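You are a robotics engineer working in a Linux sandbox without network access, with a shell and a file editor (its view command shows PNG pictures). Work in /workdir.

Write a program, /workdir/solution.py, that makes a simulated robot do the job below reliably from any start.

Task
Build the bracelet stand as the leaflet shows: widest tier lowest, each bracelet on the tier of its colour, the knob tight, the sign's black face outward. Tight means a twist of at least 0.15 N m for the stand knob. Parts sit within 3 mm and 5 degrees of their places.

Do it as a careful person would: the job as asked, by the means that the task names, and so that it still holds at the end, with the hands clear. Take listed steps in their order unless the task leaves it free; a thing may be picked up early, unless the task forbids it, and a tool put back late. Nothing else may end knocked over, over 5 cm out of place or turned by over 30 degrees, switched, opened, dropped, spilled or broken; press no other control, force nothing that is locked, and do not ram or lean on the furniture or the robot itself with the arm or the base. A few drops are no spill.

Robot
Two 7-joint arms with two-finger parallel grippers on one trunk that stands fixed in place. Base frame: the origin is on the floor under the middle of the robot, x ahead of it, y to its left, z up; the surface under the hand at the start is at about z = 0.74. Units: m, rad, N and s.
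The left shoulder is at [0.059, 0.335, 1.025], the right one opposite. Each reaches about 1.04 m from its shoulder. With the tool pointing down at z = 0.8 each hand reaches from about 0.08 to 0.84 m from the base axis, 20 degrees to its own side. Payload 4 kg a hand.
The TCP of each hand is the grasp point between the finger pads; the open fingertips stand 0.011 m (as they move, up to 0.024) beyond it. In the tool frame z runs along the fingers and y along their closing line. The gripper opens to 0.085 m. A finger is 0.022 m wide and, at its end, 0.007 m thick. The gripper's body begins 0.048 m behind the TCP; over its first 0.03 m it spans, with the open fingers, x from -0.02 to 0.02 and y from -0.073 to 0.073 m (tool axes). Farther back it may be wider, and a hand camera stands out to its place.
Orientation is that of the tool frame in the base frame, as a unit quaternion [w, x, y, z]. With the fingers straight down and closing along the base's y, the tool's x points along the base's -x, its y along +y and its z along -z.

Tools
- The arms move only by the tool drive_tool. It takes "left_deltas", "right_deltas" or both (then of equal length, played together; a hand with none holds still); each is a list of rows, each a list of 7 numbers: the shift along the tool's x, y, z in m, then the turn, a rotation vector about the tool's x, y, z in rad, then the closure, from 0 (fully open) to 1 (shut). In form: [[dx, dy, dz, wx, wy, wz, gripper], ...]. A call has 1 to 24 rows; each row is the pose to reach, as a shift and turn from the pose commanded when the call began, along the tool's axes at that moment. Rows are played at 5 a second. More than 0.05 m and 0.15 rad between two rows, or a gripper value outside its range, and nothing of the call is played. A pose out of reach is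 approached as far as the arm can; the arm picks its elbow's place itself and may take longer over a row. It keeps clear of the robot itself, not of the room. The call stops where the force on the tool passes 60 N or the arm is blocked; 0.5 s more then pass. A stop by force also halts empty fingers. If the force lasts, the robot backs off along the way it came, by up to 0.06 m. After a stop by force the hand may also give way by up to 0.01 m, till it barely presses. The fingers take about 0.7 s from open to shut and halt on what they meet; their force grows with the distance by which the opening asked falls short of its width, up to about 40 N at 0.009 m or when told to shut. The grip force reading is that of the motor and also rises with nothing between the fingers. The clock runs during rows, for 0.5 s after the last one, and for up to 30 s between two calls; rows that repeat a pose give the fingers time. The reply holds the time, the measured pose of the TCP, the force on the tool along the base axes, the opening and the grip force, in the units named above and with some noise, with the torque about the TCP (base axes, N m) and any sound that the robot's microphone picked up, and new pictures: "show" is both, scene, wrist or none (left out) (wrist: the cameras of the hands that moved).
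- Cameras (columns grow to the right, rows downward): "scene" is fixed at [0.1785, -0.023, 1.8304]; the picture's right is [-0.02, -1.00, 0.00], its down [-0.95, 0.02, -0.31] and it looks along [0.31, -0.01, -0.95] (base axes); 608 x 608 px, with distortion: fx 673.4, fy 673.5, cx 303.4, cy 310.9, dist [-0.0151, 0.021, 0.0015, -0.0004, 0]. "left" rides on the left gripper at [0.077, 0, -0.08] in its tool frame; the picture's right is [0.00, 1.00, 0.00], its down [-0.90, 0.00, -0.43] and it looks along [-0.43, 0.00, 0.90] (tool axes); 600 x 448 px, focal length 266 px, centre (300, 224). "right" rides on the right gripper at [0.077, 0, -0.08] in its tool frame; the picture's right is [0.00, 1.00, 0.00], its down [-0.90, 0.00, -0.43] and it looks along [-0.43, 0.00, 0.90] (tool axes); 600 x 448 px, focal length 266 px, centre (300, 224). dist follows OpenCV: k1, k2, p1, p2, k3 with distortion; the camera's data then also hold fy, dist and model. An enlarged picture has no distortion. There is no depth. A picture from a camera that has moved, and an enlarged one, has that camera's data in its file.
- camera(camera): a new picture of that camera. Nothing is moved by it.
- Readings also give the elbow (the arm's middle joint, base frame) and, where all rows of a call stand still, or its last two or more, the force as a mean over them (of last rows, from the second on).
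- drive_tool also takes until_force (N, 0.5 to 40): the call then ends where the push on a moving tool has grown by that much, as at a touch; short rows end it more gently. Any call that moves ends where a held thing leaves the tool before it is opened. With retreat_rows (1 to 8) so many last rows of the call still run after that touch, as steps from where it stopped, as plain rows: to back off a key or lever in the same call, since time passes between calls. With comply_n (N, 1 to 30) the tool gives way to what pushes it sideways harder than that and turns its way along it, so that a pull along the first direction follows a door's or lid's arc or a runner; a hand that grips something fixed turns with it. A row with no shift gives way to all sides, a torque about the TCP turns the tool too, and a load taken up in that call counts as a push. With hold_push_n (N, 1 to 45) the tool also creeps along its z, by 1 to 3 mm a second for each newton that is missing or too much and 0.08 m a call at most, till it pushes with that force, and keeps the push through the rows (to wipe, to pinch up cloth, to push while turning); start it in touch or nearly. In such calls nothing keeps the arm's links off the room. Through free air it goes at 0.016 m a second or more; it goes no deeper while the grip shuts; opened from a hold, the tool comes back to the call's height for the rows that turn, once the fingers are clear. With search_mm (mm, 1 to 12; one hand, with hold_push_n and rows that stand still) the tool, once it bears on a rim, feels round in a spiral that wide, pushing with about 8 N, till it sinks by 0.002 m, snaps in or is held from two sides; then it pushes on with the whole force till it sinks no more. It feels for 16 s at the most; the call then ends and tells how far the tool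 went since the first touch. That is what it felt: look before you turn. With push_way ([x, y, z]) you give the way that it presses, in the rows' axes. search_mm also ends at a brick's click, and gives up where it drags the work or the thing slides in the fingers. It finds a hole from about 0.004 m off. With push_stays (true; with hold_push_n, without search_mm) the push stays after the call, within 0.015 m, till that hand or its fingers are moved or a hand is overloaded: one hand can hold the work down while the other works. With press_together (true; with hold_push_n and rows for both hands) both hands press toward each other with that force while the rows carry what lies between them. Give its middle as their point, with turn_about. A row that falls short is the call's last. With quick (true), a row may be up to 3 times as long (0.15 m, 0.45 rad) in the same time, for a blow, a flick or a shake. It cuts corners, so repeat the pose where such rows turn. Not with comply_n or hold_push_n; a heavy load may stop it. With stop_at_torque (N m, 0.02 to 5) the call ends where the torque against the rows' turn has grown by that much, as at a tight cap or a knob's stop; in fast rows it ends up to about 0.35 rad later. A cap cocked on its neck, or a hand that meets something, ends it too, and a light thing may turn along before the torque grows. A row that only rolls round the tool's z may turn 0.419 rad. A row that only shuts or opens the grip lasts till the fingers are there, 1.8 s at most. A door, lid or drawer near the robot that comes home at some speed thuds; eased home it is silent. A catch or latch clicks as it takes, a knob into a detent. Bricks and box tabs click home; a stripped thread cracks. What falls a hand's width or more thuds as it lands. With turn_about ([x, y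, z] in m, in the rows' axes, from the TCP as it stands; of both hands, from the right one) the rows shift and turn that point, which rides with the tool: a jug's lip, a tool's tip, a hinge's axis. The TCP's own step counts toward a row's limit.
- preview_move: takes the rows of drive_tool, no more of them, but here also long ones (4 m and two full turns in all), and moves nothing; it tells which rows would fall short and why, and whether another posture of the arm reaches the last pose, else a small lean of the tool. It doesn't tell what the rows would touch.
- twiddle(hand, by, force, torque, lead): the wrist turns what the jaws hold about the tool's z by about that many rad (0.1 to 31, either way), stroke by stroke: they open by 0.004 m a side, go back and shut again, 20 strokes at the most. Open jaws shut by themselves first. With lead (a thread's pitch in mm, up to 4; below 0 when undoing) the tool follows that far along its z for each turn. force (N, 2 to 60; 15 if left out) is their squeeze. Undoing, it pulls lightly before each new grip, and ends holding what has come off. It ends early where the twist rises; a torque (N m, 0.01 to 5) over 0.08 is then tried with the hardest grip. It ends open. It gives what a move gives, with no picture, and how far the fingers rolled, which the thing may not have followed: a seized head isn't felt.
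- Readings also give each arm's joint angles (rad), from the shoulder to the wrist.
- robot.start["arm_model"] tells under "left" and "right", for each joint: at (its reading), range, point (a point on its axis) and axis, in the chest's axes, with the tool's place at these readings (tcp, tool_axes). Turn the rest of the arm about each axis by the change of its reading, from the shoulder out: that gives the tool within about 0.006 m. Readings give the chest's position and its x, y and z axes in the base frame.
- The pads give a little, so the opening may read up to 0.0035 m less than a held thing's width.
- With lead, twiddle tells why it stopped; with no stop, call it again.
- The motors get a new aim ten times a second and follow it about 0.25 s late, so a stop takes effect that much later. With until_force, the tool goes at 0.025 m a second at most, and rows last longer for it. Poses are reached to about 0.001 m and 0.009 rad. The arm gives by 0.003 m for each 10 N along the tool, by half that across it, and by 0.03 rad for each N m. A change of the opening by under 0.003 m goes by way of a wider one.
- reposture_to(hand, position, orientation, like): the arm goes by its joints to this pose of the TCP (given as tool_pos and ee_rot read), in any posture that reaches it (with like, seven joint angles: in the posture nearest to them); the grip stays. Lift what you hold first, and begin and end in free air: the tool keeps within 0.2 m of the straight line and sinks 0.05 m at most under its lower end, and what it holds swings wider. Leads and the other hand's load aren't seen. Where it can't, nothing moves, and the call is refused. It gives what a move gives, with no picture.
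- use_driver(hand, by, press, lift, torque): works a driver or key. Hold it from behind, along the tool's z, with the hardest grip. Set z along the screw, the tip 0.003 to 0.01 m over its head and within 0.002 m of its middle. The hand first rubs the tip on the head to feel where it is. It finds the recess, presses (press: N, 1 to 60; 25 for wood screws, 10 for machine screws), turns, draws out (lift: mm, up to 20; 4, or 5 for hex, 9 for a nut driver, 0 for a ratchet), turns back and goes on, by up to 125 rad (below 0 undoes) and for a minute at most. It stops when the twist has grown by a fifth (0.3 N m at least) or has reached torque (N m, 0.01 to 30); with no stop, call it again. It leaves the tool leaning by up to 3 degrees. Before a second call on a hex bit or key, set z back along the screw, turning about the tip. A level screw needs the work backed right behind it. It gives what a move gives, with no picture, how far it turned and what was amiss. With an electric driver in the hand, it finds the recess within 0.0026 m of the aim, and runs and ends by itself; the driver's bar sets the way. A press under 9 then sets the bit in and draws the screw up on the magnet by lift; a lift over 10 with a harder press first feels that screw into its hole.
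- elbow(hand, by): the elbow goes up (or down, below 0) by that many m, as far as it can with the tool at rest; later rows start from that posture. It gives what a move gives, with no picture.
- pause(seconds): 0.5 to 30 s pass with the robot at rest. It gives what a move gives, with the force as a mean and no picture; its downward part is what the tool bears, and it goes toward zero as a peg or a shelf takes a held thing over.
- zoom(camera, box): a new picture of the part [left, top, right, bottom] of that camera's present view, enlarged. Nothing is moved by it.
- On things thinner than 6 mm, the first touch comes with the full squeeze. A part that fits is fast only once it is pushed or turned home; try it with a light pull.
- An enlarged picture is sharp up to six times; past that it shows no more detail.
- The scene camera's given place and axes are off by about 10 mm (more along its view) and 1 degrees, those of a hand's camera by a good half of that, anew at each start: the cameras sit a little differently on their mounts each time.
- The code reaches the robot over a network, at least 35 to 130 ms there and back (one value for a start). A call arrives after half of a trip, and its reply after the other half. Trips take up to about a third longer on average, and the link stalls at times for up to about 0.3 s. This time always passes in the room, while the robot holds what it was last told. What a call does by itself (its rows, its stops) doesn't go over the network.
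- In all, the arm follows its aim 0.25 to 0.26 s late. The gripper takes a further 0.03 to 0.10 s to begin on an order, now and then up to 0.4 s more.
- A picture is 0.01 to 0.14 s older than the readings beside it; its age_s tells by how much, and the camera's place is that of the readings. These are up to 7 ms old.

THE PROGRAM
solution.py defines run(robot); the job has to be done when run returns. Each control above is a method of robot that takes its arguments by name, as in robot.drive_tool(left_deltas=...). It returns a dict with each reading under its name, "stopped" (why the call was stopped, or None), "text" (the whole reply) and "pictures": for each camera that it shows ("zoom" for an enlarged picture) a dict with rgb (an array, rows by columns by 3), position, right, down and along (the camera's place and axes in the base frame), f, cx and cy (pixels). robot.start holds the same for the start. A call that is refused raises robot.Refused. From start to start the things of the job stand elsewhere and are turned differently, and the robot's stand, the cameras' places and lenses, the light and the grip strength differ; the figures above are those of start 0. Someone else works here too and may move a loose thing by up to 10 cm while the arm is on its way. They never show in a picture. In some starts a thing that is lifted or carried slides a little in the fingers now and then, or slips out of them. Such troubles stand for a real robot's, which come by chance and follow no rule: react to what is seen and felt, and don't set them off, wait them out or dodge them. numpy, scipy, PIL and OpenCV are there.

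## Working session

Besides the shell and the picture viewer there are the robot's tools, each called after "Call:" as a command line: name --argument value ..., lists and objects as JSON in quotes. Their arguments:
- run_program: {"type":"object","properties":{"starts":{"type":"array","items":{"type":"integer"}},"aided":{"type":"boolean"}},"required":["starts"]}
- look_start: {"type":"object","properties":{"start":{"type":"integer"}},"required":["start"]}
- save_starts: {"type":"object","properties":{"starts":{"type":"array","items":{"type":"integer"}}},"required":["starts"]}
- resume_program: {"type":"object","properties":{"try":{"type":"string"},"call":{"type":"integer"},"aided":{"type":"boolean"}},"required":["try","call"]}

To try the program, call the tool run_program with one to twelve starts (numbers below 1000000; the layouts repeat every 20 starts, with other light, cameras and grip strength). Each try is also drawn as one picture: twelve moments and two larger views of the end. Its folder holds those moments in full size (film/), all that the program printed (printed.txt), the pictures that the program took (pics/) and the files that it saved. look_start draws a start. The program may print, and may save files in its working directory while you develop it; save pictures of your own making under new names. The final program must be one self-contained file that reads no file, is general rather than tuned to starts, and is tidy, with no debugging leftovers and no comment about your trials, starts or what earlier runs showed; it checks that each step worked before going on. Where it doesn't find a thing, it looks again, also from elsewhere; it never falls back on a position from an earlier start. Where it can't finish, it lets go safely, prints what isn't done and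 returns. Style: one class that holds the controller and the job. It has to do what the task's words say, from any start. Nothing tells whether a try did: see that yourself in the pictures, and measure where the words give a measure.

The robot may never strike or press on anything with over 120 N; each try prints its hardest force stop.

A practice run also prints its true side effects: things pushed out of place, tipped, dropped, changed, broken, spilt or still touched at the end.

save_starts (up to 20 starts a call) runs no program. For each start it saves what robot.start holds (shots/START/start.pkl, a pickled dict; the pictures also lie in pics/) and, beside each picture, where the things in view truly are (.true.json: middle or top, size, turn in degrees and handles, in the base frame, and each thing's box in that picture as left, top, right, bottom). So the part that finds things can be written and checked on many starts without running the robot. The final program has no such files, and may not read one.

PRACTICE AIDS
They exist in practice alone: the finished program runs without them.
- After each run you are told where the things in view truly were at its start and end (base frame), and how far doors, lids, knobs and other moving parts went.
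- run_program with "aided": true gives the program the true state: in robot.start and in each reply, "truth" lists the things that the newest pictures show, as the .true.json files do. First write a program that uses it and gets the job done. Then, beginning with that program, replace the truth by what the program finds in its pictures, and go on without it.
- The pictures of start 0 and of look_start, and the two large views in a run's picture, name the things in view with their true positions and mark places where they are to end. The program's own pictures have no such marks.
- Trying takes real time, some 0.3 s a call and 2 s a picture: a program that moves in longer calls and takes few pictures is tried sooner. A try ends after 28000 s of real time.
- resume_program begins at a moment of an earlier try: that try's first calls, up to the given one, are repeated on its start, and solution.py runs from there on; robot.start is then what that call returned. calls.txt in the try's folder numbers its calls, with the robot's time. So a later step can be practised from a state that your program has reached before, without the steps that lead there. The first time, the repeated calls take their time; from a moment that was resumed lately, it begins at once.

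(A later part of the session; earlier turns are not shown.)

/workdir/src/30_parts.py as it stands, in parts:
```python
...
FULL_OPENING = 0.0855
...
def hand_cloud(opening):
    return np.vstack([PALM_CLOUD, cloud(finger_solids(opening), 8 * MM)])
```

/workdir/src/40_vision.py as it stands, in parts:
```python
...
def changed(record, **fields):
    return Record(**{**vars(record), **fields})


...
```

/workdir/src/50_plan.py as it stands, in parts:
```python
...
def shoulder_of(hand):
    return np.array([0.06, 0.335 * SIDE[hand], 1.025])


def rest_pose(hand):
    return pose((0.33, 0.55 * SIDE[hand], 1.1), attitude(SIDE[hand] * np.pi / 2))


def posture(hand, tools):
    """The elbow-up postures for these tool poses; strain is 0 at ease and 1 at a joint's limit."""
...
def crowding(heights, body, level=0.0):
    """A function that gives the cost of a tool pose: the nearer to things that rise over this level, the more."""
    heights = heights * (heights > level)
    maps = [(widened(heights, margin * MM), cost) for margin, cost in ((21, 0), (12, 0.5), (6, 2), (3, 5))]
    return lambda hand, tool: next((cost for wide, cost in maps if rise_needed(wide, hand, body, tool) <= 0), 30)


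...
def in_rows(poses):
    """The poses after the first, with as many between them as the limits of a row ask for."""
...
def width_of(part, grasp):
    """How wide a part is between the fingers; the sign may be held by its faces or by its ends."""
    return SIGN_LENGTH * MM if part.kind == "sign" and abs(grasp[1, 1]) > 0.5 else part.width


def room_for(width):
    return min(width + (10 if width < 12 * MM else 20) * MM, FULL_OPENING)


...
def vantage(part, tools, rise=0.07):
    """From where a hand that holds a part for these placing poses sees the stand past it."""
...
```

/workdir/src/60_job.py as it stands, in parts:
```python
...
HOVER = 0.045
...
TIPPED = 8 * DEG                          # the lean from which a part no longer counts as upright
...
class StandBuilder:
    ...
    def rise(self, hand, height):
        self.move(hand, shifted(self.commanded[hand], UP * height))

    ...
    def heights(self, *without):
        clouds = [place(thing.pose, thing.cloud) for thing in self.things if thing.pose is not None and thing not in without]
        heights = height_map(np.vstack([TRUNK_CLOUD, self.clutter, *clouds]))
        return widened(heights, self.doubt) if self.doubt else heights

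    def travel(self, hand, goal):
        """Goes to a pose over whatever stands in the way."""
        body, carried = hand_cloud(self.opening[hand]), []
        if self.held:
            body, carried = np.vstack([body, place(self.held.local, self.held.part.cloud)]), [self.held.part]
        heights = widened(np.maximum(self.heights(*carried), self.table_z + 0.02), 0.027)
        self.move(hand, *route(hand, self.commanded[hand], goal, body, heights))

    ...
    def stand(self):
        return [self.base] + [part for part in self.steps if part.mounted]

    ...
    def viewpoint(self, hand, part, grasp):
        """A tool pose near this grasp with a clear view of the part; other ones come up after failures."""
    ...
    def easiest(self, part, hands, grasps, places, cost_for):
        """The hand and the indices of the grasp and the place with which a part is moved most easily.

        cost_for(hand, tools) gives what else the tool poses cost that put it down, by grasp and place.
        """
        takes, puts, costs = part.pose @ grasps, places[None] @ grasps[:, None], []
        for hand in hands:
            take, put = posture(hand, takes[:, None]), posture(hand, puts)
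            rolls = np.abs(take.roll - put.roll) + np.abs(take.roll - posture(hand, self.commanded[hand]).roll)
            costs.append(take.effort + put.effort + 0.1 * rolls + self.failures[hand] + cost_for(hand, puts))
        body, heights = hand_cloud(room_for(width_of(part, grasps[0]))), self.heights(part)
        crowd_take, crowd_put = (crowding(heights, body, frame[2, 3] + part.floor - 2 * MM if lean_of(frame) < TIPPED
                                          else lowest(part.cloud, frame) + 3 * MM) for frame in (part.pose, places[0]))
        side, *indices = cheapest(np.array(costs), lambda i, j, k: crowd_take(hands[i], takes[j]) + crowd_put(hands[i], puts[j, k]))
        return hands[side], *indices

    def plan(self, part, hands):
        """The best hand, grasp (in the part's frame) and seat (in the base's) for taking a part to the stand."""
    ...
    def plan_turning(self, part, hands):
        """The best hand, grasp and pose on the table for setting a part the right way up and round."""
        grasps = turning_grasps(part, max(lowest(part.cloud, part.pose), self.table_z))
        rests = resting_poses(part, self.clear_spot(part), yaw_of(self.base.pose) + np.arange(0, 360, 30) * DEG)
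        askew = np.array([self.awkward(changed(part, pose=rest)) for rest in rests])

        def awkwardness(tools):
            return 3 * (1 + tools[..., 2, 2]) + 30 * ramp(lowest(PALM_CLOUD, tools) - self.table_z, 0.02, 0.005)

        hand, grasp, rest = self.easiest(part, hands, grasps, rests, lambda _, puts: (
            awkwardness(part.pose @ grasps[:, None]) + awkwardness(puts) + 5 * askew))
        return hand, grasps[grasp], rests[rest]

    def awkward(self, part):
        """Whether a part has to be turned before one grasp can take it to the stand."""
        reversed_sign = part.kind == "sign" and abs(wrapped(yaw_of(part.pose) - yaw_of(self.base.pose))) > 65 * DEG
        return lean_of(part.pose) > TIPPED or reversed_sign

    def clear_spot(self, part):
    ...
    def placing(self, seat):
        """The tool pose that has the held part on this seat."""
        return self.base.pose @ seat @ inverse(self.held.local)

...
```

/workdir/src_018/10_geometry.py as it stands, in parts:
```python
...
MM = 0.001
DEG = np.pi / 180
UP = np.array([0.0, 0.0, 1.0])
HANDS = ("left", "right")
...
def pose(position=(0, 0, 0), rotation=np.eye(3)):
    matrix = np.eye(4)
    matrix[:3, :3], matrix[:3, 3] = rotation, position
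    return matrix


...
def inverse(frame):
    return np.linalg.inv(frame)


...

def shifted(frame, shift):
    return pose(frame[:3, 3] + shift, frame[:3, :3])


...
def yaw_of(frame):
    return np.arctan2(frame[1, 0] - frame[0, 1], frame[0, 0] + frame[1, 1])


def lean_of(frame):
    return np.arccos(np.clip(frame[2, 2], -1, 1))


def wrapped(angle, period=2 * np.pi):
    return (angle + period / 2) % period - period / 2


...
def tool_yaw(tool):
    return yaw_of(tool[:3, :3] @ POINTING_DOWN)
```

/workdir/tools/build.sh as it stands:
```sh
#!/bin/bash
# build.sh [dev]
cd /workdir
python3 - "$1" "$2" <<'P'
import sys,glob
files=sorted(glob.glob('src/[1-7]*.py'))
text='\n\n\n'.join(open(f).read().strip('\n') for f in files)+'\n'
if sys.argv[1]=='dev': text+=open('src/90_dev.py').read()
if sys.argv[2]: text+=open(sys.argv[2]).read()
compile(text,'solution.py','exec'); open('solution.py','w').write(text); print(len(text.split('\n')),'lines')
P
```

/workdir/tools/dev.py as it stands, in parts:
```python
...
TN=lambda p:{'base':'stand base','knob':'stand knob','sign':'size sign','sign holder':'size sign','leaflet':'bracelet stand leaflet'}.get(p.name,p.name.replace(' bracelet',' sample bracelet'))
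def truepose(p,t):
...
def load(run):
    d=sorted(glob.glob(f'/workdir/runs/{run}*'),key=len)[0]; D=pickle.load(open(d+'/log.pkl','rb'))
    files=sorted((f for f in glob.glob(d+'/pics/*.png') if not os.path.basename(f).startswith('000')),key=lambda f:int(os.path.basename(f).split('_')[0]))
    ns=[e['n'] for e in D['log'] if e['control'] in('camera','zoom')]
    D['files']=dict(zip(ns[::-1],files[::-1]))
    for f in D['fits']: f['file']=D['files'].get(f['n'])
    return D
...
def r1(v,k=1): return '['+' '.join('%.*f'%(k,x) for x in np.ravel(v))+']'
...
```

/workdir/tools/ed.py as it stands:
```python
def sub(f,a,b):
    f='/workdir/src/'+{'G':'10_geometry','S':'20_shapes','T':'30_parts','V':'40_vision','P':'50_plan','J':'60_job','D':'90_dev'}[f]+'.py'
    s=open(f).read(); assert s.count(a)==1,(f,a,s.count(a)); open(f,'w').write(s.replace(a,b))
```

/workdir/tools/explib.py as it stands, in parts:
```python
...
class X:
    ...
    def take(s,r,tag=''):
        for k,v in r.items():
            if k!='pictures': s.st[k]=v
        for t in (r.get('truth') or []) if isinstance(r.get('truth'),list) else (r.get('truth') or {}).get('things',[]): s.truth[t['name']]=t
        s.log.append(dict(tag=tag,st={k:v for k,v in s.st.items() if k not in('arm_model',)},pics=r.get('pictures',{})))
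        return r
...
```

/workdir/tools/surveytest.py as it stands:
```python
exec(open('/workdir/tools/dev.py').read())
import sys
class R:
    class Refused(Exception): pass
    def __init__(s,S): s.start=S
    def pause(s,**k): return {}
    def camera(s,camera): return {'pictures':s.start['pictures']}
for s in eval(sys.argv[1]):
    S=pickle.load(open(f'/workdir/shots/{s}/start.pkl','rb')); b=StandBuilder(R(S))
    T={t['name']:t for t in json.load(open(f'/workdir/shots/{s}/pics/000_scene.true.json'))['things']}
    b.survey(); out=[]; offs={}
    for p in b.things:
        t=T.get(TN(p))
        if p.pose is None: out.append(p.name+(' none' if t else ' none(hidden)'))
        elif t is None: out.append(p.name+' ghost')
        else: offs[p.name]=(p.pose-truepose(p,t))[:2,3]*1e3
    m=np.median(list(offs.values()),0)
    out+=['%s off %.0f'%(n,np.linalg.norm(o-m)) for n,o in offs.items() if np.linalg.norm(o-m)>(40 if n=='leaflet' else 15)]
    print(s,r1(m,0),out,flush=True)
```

```bash
cd /workdir && cat > tools/plancheck.py <<'E'
exec(open('/workdir/tools/dev.py').read())
import sys
class Fake:
    def __init__(s,i): s.start=pickle.load(open(f'/workdir/shots/{i}/start.pkl','rb'))
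def truth(i):
    T={}
    for c in ('scene','left','right'):
        for t in json.load(open(f'/workdir/shots/{i}/pics/000_{c}.true.json'))['things']: T[t['name']]=t
    return T
class B(StandBuilder):
    def move(s,h,*p):
        rows=np.array(in_rows([s.commanded[h],*p])); e=posture(h,rows).effort
        s.worst=max(s.worst,e.max()); s.legs.append('%.1f'%e.max()); s.commanded[h]=p[-1]
def yl(T): return 'y%.0f l%.0f'%(np.degrees(tool_yaw(T)),180-np.degrees(lean_of(T)))
def setup(i):
    b=B(Fake(i)); T=truth(i); b.doubt=0
    for t in b.things:
        if TN(t) in T: t.pose=truepose(t,T[TN(t)])
    return b
def reset(b):
    b.worst=0; b.legs=[]
    for h in HANDS: b.commanded[h]=rest_pose(h); b.opening[h]=FULL_OPENING
def turning(b,p):
    reset(b); t0=time.time()
    h,g,rest=b.plan_turning(p,HANDS); t0=time.time()-t0
    b.opening[h]=room_for(width_of(p,g)); b.travel(h,shifted(p.pose@g,UP*HOVER)); b.move(h,p.pose@g)
    b.held=Record(part=p,local=inverse(g),width=width_of(p,g)); b.rise(h,0.03); b.travel(h,shifted(rest@g,UP*0.025)); b.move(h,rest@g); b.held=None
    s='TURN %s %s take %s put %s w%.0f legs %s at %s yaw rel %.0f lean %.0f (%.1fs)'%(p.name,h,yl(p.pose@g),yl(rest@g),width_of(p,g)*1e3,' '.join(b.legs),r1(rest[:3,3],2),np.degrees(wrapped(yaw_of(rest)-yaw_of(b.base.pose))),np.degrees(lean_of(rest)),t0)
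    p.pose=rest; return s
if __name__=='__main__':
  for i in map(int,sys.argv[1].split(',')) if len(sys.argv)>1 and sys.argv[1] else range(20):
    b=setup(i)
    if b.base.pose is None: print(i,'no base'); continue
    out=[]
    for p in b.steps:
        if p.pose is not None and (len(sys.argv)<3 or p.kind in sys.argv[2]):
            for _ in range(3):
                if b.awkward(p): out.append(turning(b,p))
            reset(b)
            h,g,seat=b.plan(p,HANDS)
            v=b.viewpoint(h,p,p.pose@g); b.travel(h,v)
            _,g,seat=b.plan(p,[h]); b.opening[h]=room_for(width_of(p,g))
            b.travel(h,shifted(p.pose@g,UP*HOVER)); b.move(h,p.pose@g)
            ct=crowding(b.heights(p),hand_cloud(b.opening[h]),p.pose[2,3]+p.floor-2*MM)(h,p.pose@g)
            cv=crowding(b.heights(),hand_cloud(FULL_OPENING))(h,v)
            b.held=Record(part=p,local=inverse(g)); b.rise(h,0.03)
            b.travel(h,vantage(p,b.placing(seat))); b.move(h,b.placing(seat))
            cp=crowding(b.heights(p),hand_cloud(b.opening[h]),(b.base.pose@seat)[2,3]+p.floor-2*MM)(h,b.placing(seat))
            b.held=None
            if b.worst>0.8 or max(ct,cv,cp)>0.6 or p is b.sign or abs(yaw_of(seat))>0.01 and p.kind=='bracelet':
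                out.append('%s %s %s seat %.0f legs %s crowd v%s t%s p%s view %s'%(p.name,h,yl(p.pose@g),np.degrees(yaw_of(seat)),' '.join(b.legs),cv,ct,cp,yl(v)))
        p.pose=b.base.pose@p.seat; p.mounted=True
    print(i,'\n   '.join(out),flush=True)
E
(time python3 tools/plancheck.py 0,1,2,3,4,5,6,7,8,9 > /tmp/pc1.txt 2>&1) 2>&1 | grep real & (python3 tools/plancheck.py 10,11,12,13,14,15,16,17,18,19 > /tmp/pc2.txt 2>&1); wait; cat /tmp/pc1.txt /tmp/pc2.txt
```

```text
real	7m7.696s
0 sign right y-90 l65 seat 0 legs 0.0 0.8 0.0 0.0 0.0 0.0 crowd v0 t0 p2 view y-30 l20
1 sign left y90 l55 seat 0 legs 0.4 0.4 0.0 0.0 0.0 0.0 crowd v0 t0 p2 view y0 l0
2 purple tier right y-127 l12 seat -90 legs 0.1 0.9 0.1 0.1 0.1 0.0 crowd v0 t0 p0 view y120 l17
   sign left y90 l60 seat 0 legs 0.3 0.3 0.0 0.0 0.0 0.0 crowd v0.5 t0 p2 view y0 l0
3 sign left y90 l60 seat 0 legs 0.0 0.0 0.0 0.0 0.0 0.0 crowd v0 t0 p2 view y120 l40
4 TURN sign left take y0 l0 put y120 l0 w70 legs 0.1 0.1 0.1 0.1 0.0 at [0.45 0.14 0.74] yaw rel -60 lean 0 (0.1s)
   sign left y30 l55 seat 0 legs 0.0 0.0 0.0 0.0 0.0 0.0 crowd v0 t0 p2 view y75 l20
5 knob right y-86 l0 seat 90 legs 0.0 1.2 1.0 1.0 1.2 0.0 crowd v0 t0 p0.5 view y-105 l17
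   sign left y90 l65 seat 0 legs 0.4 0.9 0.0 0.0 0.0 0.0 crowd v0 t0 p2 view y0 l0
6 purple tier right y-86 l12 seat 90 legs 0.0 0.9 0.0 0.0 0.0 0.0 crowd v0 t0 p0 view y120 l17
   TURN sign left take y0 l10 put y124 l10 w70 legs 0.2 0.1 0.1 0.1 0.0 at [0.42 0.26 0.74] yaw rel -60 lean 0 (0.2s)
   sign left y34 l65 seat 0 legs 0.0 0.5 0.4 0.4 0.5 0.5 crowd v0 t0 p2 view y90 l0
7 knob left y128 l0 seat -30 legs 0.3 0.5 0.0 0.0 0.9 0.0 crowd v0 t0.5 p0 view y45 l17
   sign right y-90 l65 seat 0 legs 0.0 0.0 0.0 0.0 0.6 0.9 crowd v0 t0 p2 view y-30 l0
8 knob right y-159 l0 seat 120 legs 0.0 0.0 0.0 0.0 0.0 0.0 crowd v0 t2 p0.5 view y-75 l17
   sign right y-90 l65 seat 0 legs 0.1 0.0 0.0 0.0 0.1 0.2 crowd v0 t0 p2 view y-45 l20
9 sign right y-90 l65 seat 0 legs 0.0 0.0 0.0 0.0 0.1 0.5 crowd v0 t0.5 p2 view y-30 l0
10 sign left y90 l65 seat 0 legs 0.0 0.7 0.0 0.0 0.0 0.0 crowd v0.5 t0 p2 view y30 l0
11 yellow bracelet left y-12 l12 seat 0 legs 0.0 0.8 0.1 0.1 0.2 0.0 crowd v0 t0 p0.5 view y60 l17
   sign left y90 l65 seat 0 legs 0.0 0.0 0.0 0.0 0.9 0.5 crowd v0 t0 p2 view y15 l0
12 sign right y-90 l65 seat 0 legs 0.0 0.0 0.0 0.0 0.8 1.4 crowd v0 t0 p2 view y-15 l20
13 sign left y90 l65 seat 0 legs 0.2 0.2 0.0 0.0 0.1 0.1 crowd v0 t0 p2 view y0 l0
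14 sign left y90 l55 seat 0 legs 0.0 0.0 0.0 0.0 0.0 0.0 crowd v0 t0 p2 view y135 l40
15 sign left y90 l55 seat 0 legs 0.3 0.4 0.0 0.0 0.0 0.0 crowd v0.5 t0 p2 view y0 l0
16 purple tier right y-135 l12 seat 180 legs 0.1 0.9 0.0 0.0 0.0 0.0 crowd v0 t0 p0 view y120 l17
   sign left y90 l65 seat 0 legs 0.3 0.3 0.0 0.0 0.4 0.4 crowd v0 t0 p2 view y0 l0
17 sign left y90 l50 seat 0 legs 0.4 1.0 0.0 0.0 0.0 0.0 crowd v0 t0 p2 view y0 l0
18 pink tier left y108 l12 seat 90 legs 0.5 0.9 0.3 0.3 0.4 0.0 crowd v0 t0 p0 view y-120 l17
   sign left y90 l65 seat 0 legs 0.1 0.1 0.0 0.0 1.7 1.2 crowd v0 t0 p2 view y0 l0
19 knob left y118 l0 seat -135 legs 0.0 23.1 1.6 1.6 23.8 0.0 crowd v0 t0.5 p0.5 view y135 l17
   sign left y90 l60 seat 0 legs 0.0 0.0 0.0 0.0 0.0 0.0 crowd v0 t0 p2 view y120 l40
```

```bash
cd /workdir && cat /tmp/s116.py; cat tools/summ.sh; cat tools/events.py; cat tools/show.py; ls runs | tail -30
```

```text
exec(open('/workdir/tools/dev.py').read())
D=load('018_start116'); S=pickle.load(open('/workdir/runs/018_start116/state_56.pkl','rb')); V=S['vars']
pic=dict(S['start']['pictures']['scene']); pic['rgb']=cv2.imread(D['files'][58])[...,::-1]
v=make_view(pic,V['mount']['scene']); top=top_view(v,np.r_[TABLE_MIDDLE,V['table_z']+0.012],0.66,V['table_z'])
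b=PARTS['base']; s,f=find(top,b,pose((*TABLE_MIDDLE,V['table_z'])),0.6,0.5); print(s,f[:3,3],np.degrees(yaw_of(f)))
s,f=find(top,b,pose((0.45,0.041,V['table_z'])),0.02,0.5); print(s,f[:3,3],np.degrees(yaw_of(f)))
c=project(v,np.array([0.431,0.041,0.764])).astype(int); rgb=v.rgb/table_colour(v,0.74); patch=rgb[c[1]-25:c[1]+25,c[0]-25:c[0]+25]
print(table_colour(v,0.74),np.percentile(cv2.cvtColor(np.float32(patch),cv2.COLOR_RGB2HSV).reshape(-1,3),[10,50,90],axis=0))
m=np.uint8(top.maps['walnut']*255)[::-1,::-1]
sheet('/tmp/a.png',[pic['rgb'],np.dstack([m]*3)],2)
#!/bin/bash
# summ.sh RUN : errors and odd replies
for d in /workdir/runs/$1*; do echo "--- $(basename $d) $(grep 'end cpu' $d/dev.txt | cut -c1-60) reach:$(grep -c 'out of reach' $d/dev.txt) leant:$(grep -c 'leant' $d/dev.txt) work_in:$(grep -c ' work_in' $d/dev.txt) corr:$(grep -c '== .* False' $d/dev.txt)"; grep -E '!!|REFUSED|says' $d/dev.txt | sed -E 's/hardest press of base, trunk or arm so far: [0-9]+ N( \| )?//; s/drive_tool says: //' | grep -v -E 'fingers rolled.*strokes: [0-9]+$|first touch|torque asked|torque grew|out of reach|leant|says: *$|^ *[0-9]+ +[0-9.]+ *$|changed by as much|force on the' | cut -c1-${2:-110} | head -12; done
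exec(open('/workdir/tools/dev.py').read())
import sys
for d in sorted(glob.glob('/workdir/runs/%s*'%sys.argv[1])):
    D=load(os.path.basename(d)); last={}; out=[]
    for e in D['log']:
        r=e['reply']
        for t in r.get('truth') or []:
            c=np.array(t['centre']); o=last.get(t['name'])
            if o is not None and np.linalg.norm(c-o)>0.012 and t['foot_top_z'][0]<0.745 and last[t['name'],'z']<0.745:
                out.append('%d %s %dmm'%(e['n'],t['name'].replace(' sample',''),np.linalg.norm(c-o)*1e3))
            last[t['name']]=c; last[t['name'],'z']=t['foot_top_z'][0]
        if 'heard' in r['text'] or 'left the tool' in r['text']: out.append('%d <%s>'%(e['n'],'thud' if 'thud' in r['text'] else 'left' if 'left the' in r['text'] else 'sound'))
    print(os.path.basename(d),'; '.join(out))
exec(open('/workdir/tools/dev.py').read())
import sys
D=load(sys.argv[1]); a,b=int(sys.argv[2]),int(sys.argv[3]); name=sys.argv[4]
for e in D['log']:
    if a<=e['n']<=b and e['control'] not in('camera','zoom','pause') :
        r=e['reply']; h=e['args'].get('hand') or ('left' if 'left_deltas' in e['args'] else 'right')
        print(e['n'],e['control'][:5],len(e['args'].get(h+'_deltas',[])),*[k[:5] for k in e['args'] if 'deltas' not in k and e['control']=='drive_tool'],r1(np.array(r[h+'_tool_pos'])*1e3),'w%.1f'%(r[h+'_grip_width']*1e3),r1(r[h+'_force'],0),(r['stopped'] or '')[:20],*[(t['centre'],t['yaw'],t['tilt']) for t in (r.get('truth') or []) if name in t['name']])
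013_start18
013_start19
013_start4
013_start5
013_start6
013_start7
013_start8
013_start9
016_start10
016_start15
016_start17
016_start4
016_start5
016_start8
017_start10
017_start17
017_start4
017_start8
018_start100
018_start101
018_start102
018_start103
018_start104
018_start106
018_start107
018_start110
018_start114
018_start115
018_start116
018_start117
```

```bash
cd /workdir && python3 /tmp/s116.py; cat > /tmp/k19.py <<'E'
__name__='x'
exec(open('/workdir/tools/plancheck.py').read())
b=setup(19)
for p in b.steps[:-2]: p.pose=b.base.pose@p.seat; p.mounted=True
p=b.knob; print(p.pose[:3,3], b.base.pose[:3,3])
def move(s,h,*p):
    rows=np.array(in_rows([s.commanded[h],*p])); s.commanded[h]=p[-1]
    print('  leg',*['%s %s st%.3f r%.1f e%.0f;'%(r1(T[:3,3],2),yl(T),np.linalg.norm(posture(h,T).wrist-shoulder_of(h)),posture(h,T).roll,posture(h,T).effort) for T in rows],sep='\n     ')
B.move=move
reset(b)
h,g,seat=b.plan(p,HANDS); v=b.viewpoint(h,p,p.pose@g); b.commanded[h]=v
b.opening[h]=room_for(p.width); b.travel(h,shifted(p.pose@g,UP*HOVER)); b.commanded[h]=shifted(p.pose@g,UP*0.03)
b.held=Record(part=p,local=inverse(g));b.travel(h,vantage(p,b.placing(seat)))
E
python3 /tmp/k19.py; ls runs | grep -E 'start1?19$'
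```

```text
0.5059438943862915 [0.45       0.044      0.73991739] 0.0
0.5059438943862915 [0.45       0.044      0.73991739] 0.0
[177. 185. 188.] [[3.25603127e+00 6.11265190e-02 5.98870039e-01]
 [3.25379303e+02 1.05981350e-01 6.66666687e-01]
 [3.58318985e+02 1.67986169e-01 7.45762706e-01]]
[0.708 0.043 0.74 ] [0.57595372 0.05832537 0.74      ]
  leg
     [0.70 0.05 0.95] y135 l17 st0.659 r-0.2 e0;
     [0.70 0.05 0.95] y131 l13 st0.684 r-0.3 e0;
     [0.71 0.05 0.91] y126 l8 st0.697 r-0.4 e1;
     [0.70 0.05 0.91] y122 l4 st0.715 r-0.5 e2;
     [0.71 0.04 0.91] y118 l0 st0.737 r-0.6 e23;
     [0.71 0.04 0.91] y118 l0 st0.737 r-0.6 e23;
     [0.71 0.04 0.88] y118 l0 st0.729 r-0.6 e22;
     [0.71 0.04 0.85] y118 l0 st0.723 r-0.6 e22;
     [0.71 0.04 0.81] y118 l0 st0.718 r-0.6 e2;
  leg
     [0.71 0.04 0.83] y118 l0 st0.721 r-0.6 e2;
     [0.71 0.04 0.87] y118 l0 st0.727 r-0.6 e22;
     [0.71 0.04 0.91] y118 l0 st0.736 r-0.6 e23;
     [0.71 0.04 0.94] y118 l0 st0.746 r-0.6 e24;
     [0.71 0.04 0.94] y118 l0 st0.746 r-0.6 e24;
     [0.69 0.05 0.98] y117 l0 st0.739 r-0.6 e23;
     [0.67 0.06 0.98] y116 l0 st0.722 r-0.6 e2;
     [0.66 0.07 0.99] y115 l0 st0.708 r-0.6 e1;
     [0.64 0.08 1.00] y114 l0 st0.692 r-0.6 e1;
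     [0.62 0.09 1.00] y113 l0 st0.674 r-0.6 e0;
     [0.60 0.10 1.00] y112 l0 st0.656 r-0.6 e0;
     [0.59 0.11 1.03] y111 l0 st0.652 r-0.6 e0;
     [0.57 0.12 1.06] y110 l0 st0.649 r-0.6 e0;
     [0.55 0.13 1.06] y109 l0 st0.632 r-0.6 e0;
     [0.55 0.13 1.06] y109 l0 st0.632 r-0.6 e0;
013_start19
```

```bash
cd /workdir && time python3 tools/surveytest.py "range(0,20)"
```

```text
0 [2 -16] ['leaflet ghost', 'purple bracelet none']
1 [-1 -1] []
2 [-30 29] []
3 [-17 2] ['leaflet ghost', 'white tier none']
4 [-24 34] ['leaflet none(hidden)']
5 [3 15] ['white bracelet none', 'leaflet off 61']
6 [10 -3] []
7 [26 -16] ['leaflet ghost']
8 [-2 -3] ['leaflet ghost', 'yellow tier none', 'white tier none']
9 [-4 21] ['white tier none', 'white bracelet none', 'leaflet off 66']
10 [-0 -4] ['pink bracelet none', 'white bracelet none']
11 [15 -5] ['leaflet ghost', 'white tier none']
12 [10 1] ['white tier none', 'white bracelet none', 'leaflet off 76']
13 [-11 -11] ['white bracelet none']
14 [-3 -2] ['leaflet ghost', 'yellow tier none', 'white tier none', 'white bracelet none', 'knob off 185']
15 [-1 -8] ['leaflet ghost', 'white bracelet none']
16 [-16 2] ['white bracelet none']
17 [-0 1] ['leaflet ghost', 'white tier none', 'pink bracelet none', 'white bracelet none']
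18 [16 -17] ['leaflet off 82', 'base off 17']
19 [12 5] ['leaflet ghost', 'pink bracelet none']
real	2m23.819s
user	2m38.133s
sys	0m1.344s
```

```bash
cd /workdir && cat > /tmp/e.py <<'E'
exec(open('/workdir/tools/ed.py').read())
sub('G','''def shifted(frame, shift):
    return pose(frame[:3, 3] + shift, frame[:3, :3])''','''def shifted(frames, shift):
    result = np.array(frames)
    result[..., :3, 3] += shift
    return result''')
sub('J','''            take, put = posture(hand, takes[:, None]), posture(hand, puts)
''','''            take, lift, put = (posture(hand, tools) for tools in (takes[:, None], shifted(takes[:, None], UP * 0.1), puts))
''')
sub('J','''take.effort + put.effort + 0.1 * rolls''','''np.maximum(take.effort, lift.effort) + put.effort + 0.1 * rolls''')
E
python3 /tmp/e.py; (python3 tools/plancheck.py 0,2,4,5,6,7,8 knob,sign > /tmp/pc1.txt 2>&1) & (python3 tools/plancheck.py 19,11,16,18 > /tmp/pc2.txt 2>&1); wait; cat /tmp/pc1.txt /tmp/pc2.txt
```

```text
0 sign right y-90 l65 seat 0 legs 0.0 0.8 0.0 0.0 0.0 0.0 crowd v0 t0 p2 view y-30 l20
2 sign left y90 l60 seat 0 legs 0.3 0.3 0.0 0.0 0.0 0.0 crowd v0.5 t0 p2 view y0 l0
4 TURN sign left take y0 l0 put y120 l0 w70 legs 0.1 0.1 0.1 0.1 0.0 at [0.45 0.14 0.74] yaw rel -60 lean 0 (0.1s)
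   sign left y30 l55 seat 0 legs 0.0 0.0 0.0 0.0 0.0 0.0 crowd v0 t0 p2 view y75 l20
5 knob right y-16 l12 seat 75 legs 0.0 0.8 0.0 0.0 0.1 0.0 crowd v0 t0 p0.5 view y-105 l17
   sign left y90 l65 seat 0 legs 0.4 0.9 0.0 0.0 0.0 0.0 crowd v0 t0 p2 view y0 l0
6 TURN sign left take y180 l0 put y64 l0 w70 legs 0.0 0.0 0.0 0.0 0.0 at [0.42 0.26 0.74] yaw rel 60 lean 0 (0.2s)
   sign right y-26 l50 seat 0 legs 0.0 26.2 26.3 26.2 26.2 0.0 crowd v0 t0 p5 view y-75 l20
7 sign right y-90 l65 seat 0 legs 0.0 0.0 0.0 0.0 0.6 0.9 crowd v0 t0 p2 view y-30 l0
8 knob right y-159 l0 seat 120 legs 0.0 0.0 0.0 0.0 0.0 0.0 crowd v0 t2 p0.5 view y-75 l17
   sign right y-90 l65 seat 0 legs 0.1 0.0 0.0 0.0 0.1 0.2 crowd v0 t0 p2 view y-45 l20
19 knob left y88 l12 seat -120 legs 0.0 1.8 0.5 0.5 1.8 0.0 crowd v0 t2 p0.5 view y135 l17
   sign left y90 l60 seat 0 legs 0.0 0.0 0.0 0.0 0.0 0.0 crowd v0 t0 p2 view y120 l40
11 yellow bracelet left y-12 l12 seat 0 legs 0.0 0.8 0.1 0.1 0.2 0.0 crowd v0 t0 p0.5 view y60 l17
   sign left y90 l65 seat 0 legs 0.0 0.0 0.0 0.0 0.9 0.5 crowd v0 t0 p2 view y15 l0
16 purple tier right y-115 l12 seat 180 legs 0.1 0.9 0.0 0.0 0.0 0.0 crowd v0 t0 p0 view y120 l17
   sign left y90 l65 seat 0 legs 0.3 0.3 0.0 0.0 0.4 0.4 crowd v0 t0 p2 view y0 l0
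18 sign left y90 l65 seat 0 legs 0.1 0.1 0.0 0.0 1.7 1.2 crowd v0 t0 p2 view y0 l0
```

```bash
cd /workdir && cat > /tmp/e.py <<'E'
exec(open('/workdir/tools/ed.py').read())
sub('J','''        askew = np.array([self.awkward(changed(part, pose=rest)) for rest in rests])
''','''        askew = np.array([self.askew(part, rest) for rest in rests])
''')
sub('J','''awkwardness(puts) + 5 * askew))''','''awkwardness(puts) + 2 * askew))''')
sub('J','''    def awkward(self, part):
        """Whether a part has to be turned before one grasp can take it to the stand."""
        reversed_sign = part.kind == "sign" and abs(wrapped(yaw_of(part.pose) - yaw_of(self.base.pose))) > 65 * DEG
        return lean_of(part.pose) > TIPPED or reversed_sign
''','''    def askew(self, part, frame):
        """How far the sign in this pose faces away from the front of the stand; other parts may face any way."""
        return abs(wrapped(yaw_of(frame) - yaw_of(self.base.pose))) * (part is self.sign)

    def awkward(self, part):
        """Whether a part has to be turned before one grasp can take it to the stand."""
        return lean_of(part.pose) > TIPPED or self.askew(part, part.pose) > 65 * DEG
''')
E
python3 /tmp/e.py; python3 tools/plancheck.py 4,6 sign; python3 tools/events.py 018; python3 tools/events.py 017; python3 tools/events.py 013; tools/build.sh dev
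```

```text
4 TURN sign left take y0 l0 put y180 l0 w70 legs 0.1 0.1 0.1 0.1 0.0 at [0.45 0.14 0.74] yaw rel 0 lean 0 (0.1s)
   sign left y90 l55 seat 0 legs 0.0 0.0 0.0 0.0 0.0 0.0 crowd v0 t0 p2 view y120 l20
6 TURN sign left take y0 l10 put y-176 l10 w70 legs 0.2 0.1 0.1 0.1 0.0 at [0.42 0.26 0.74] yaw rel 0 lean 0 (0.1s)
   sign right y-86 l60 seat 0 legs 0.8 0.8 0.0 0.0 0.0 0.0 crowd v0 t0.5 p2 view y135 l20
018_start100 
018_start101 
018_start102 61 purple tier 45mm; 62 purple tier 19mm; 209 <left>; 248 <left>; 583 <left>
018_start103 
018_start104 
018_start106 226 <thud>; 243 <left>
018_start107 23 yellow tier 36mm; 24 yellow tier 14mm
018_start110 
018_start114 
018_start115 
018_start116 230 yellow tier 29mm
018_start117 
017_start10 
017_start17 323 <left>
017_start4 353 stand base 23mm; 467 stand base 12mm
017_start8 
013_start10 418 <thud>
013_start11 11 yellow tier 71mm
013_start12 
013_start13 
013_start18 433 <thud>
013_start19 
013_start4 61 purple tier 17mm; 62 purple tier 63mm; 464 <left>
013_start5 
013_start6 408 stand knob 85mm
013_start7 447 long post 20mm
013_start8 
013_start9 
1692 lines
```

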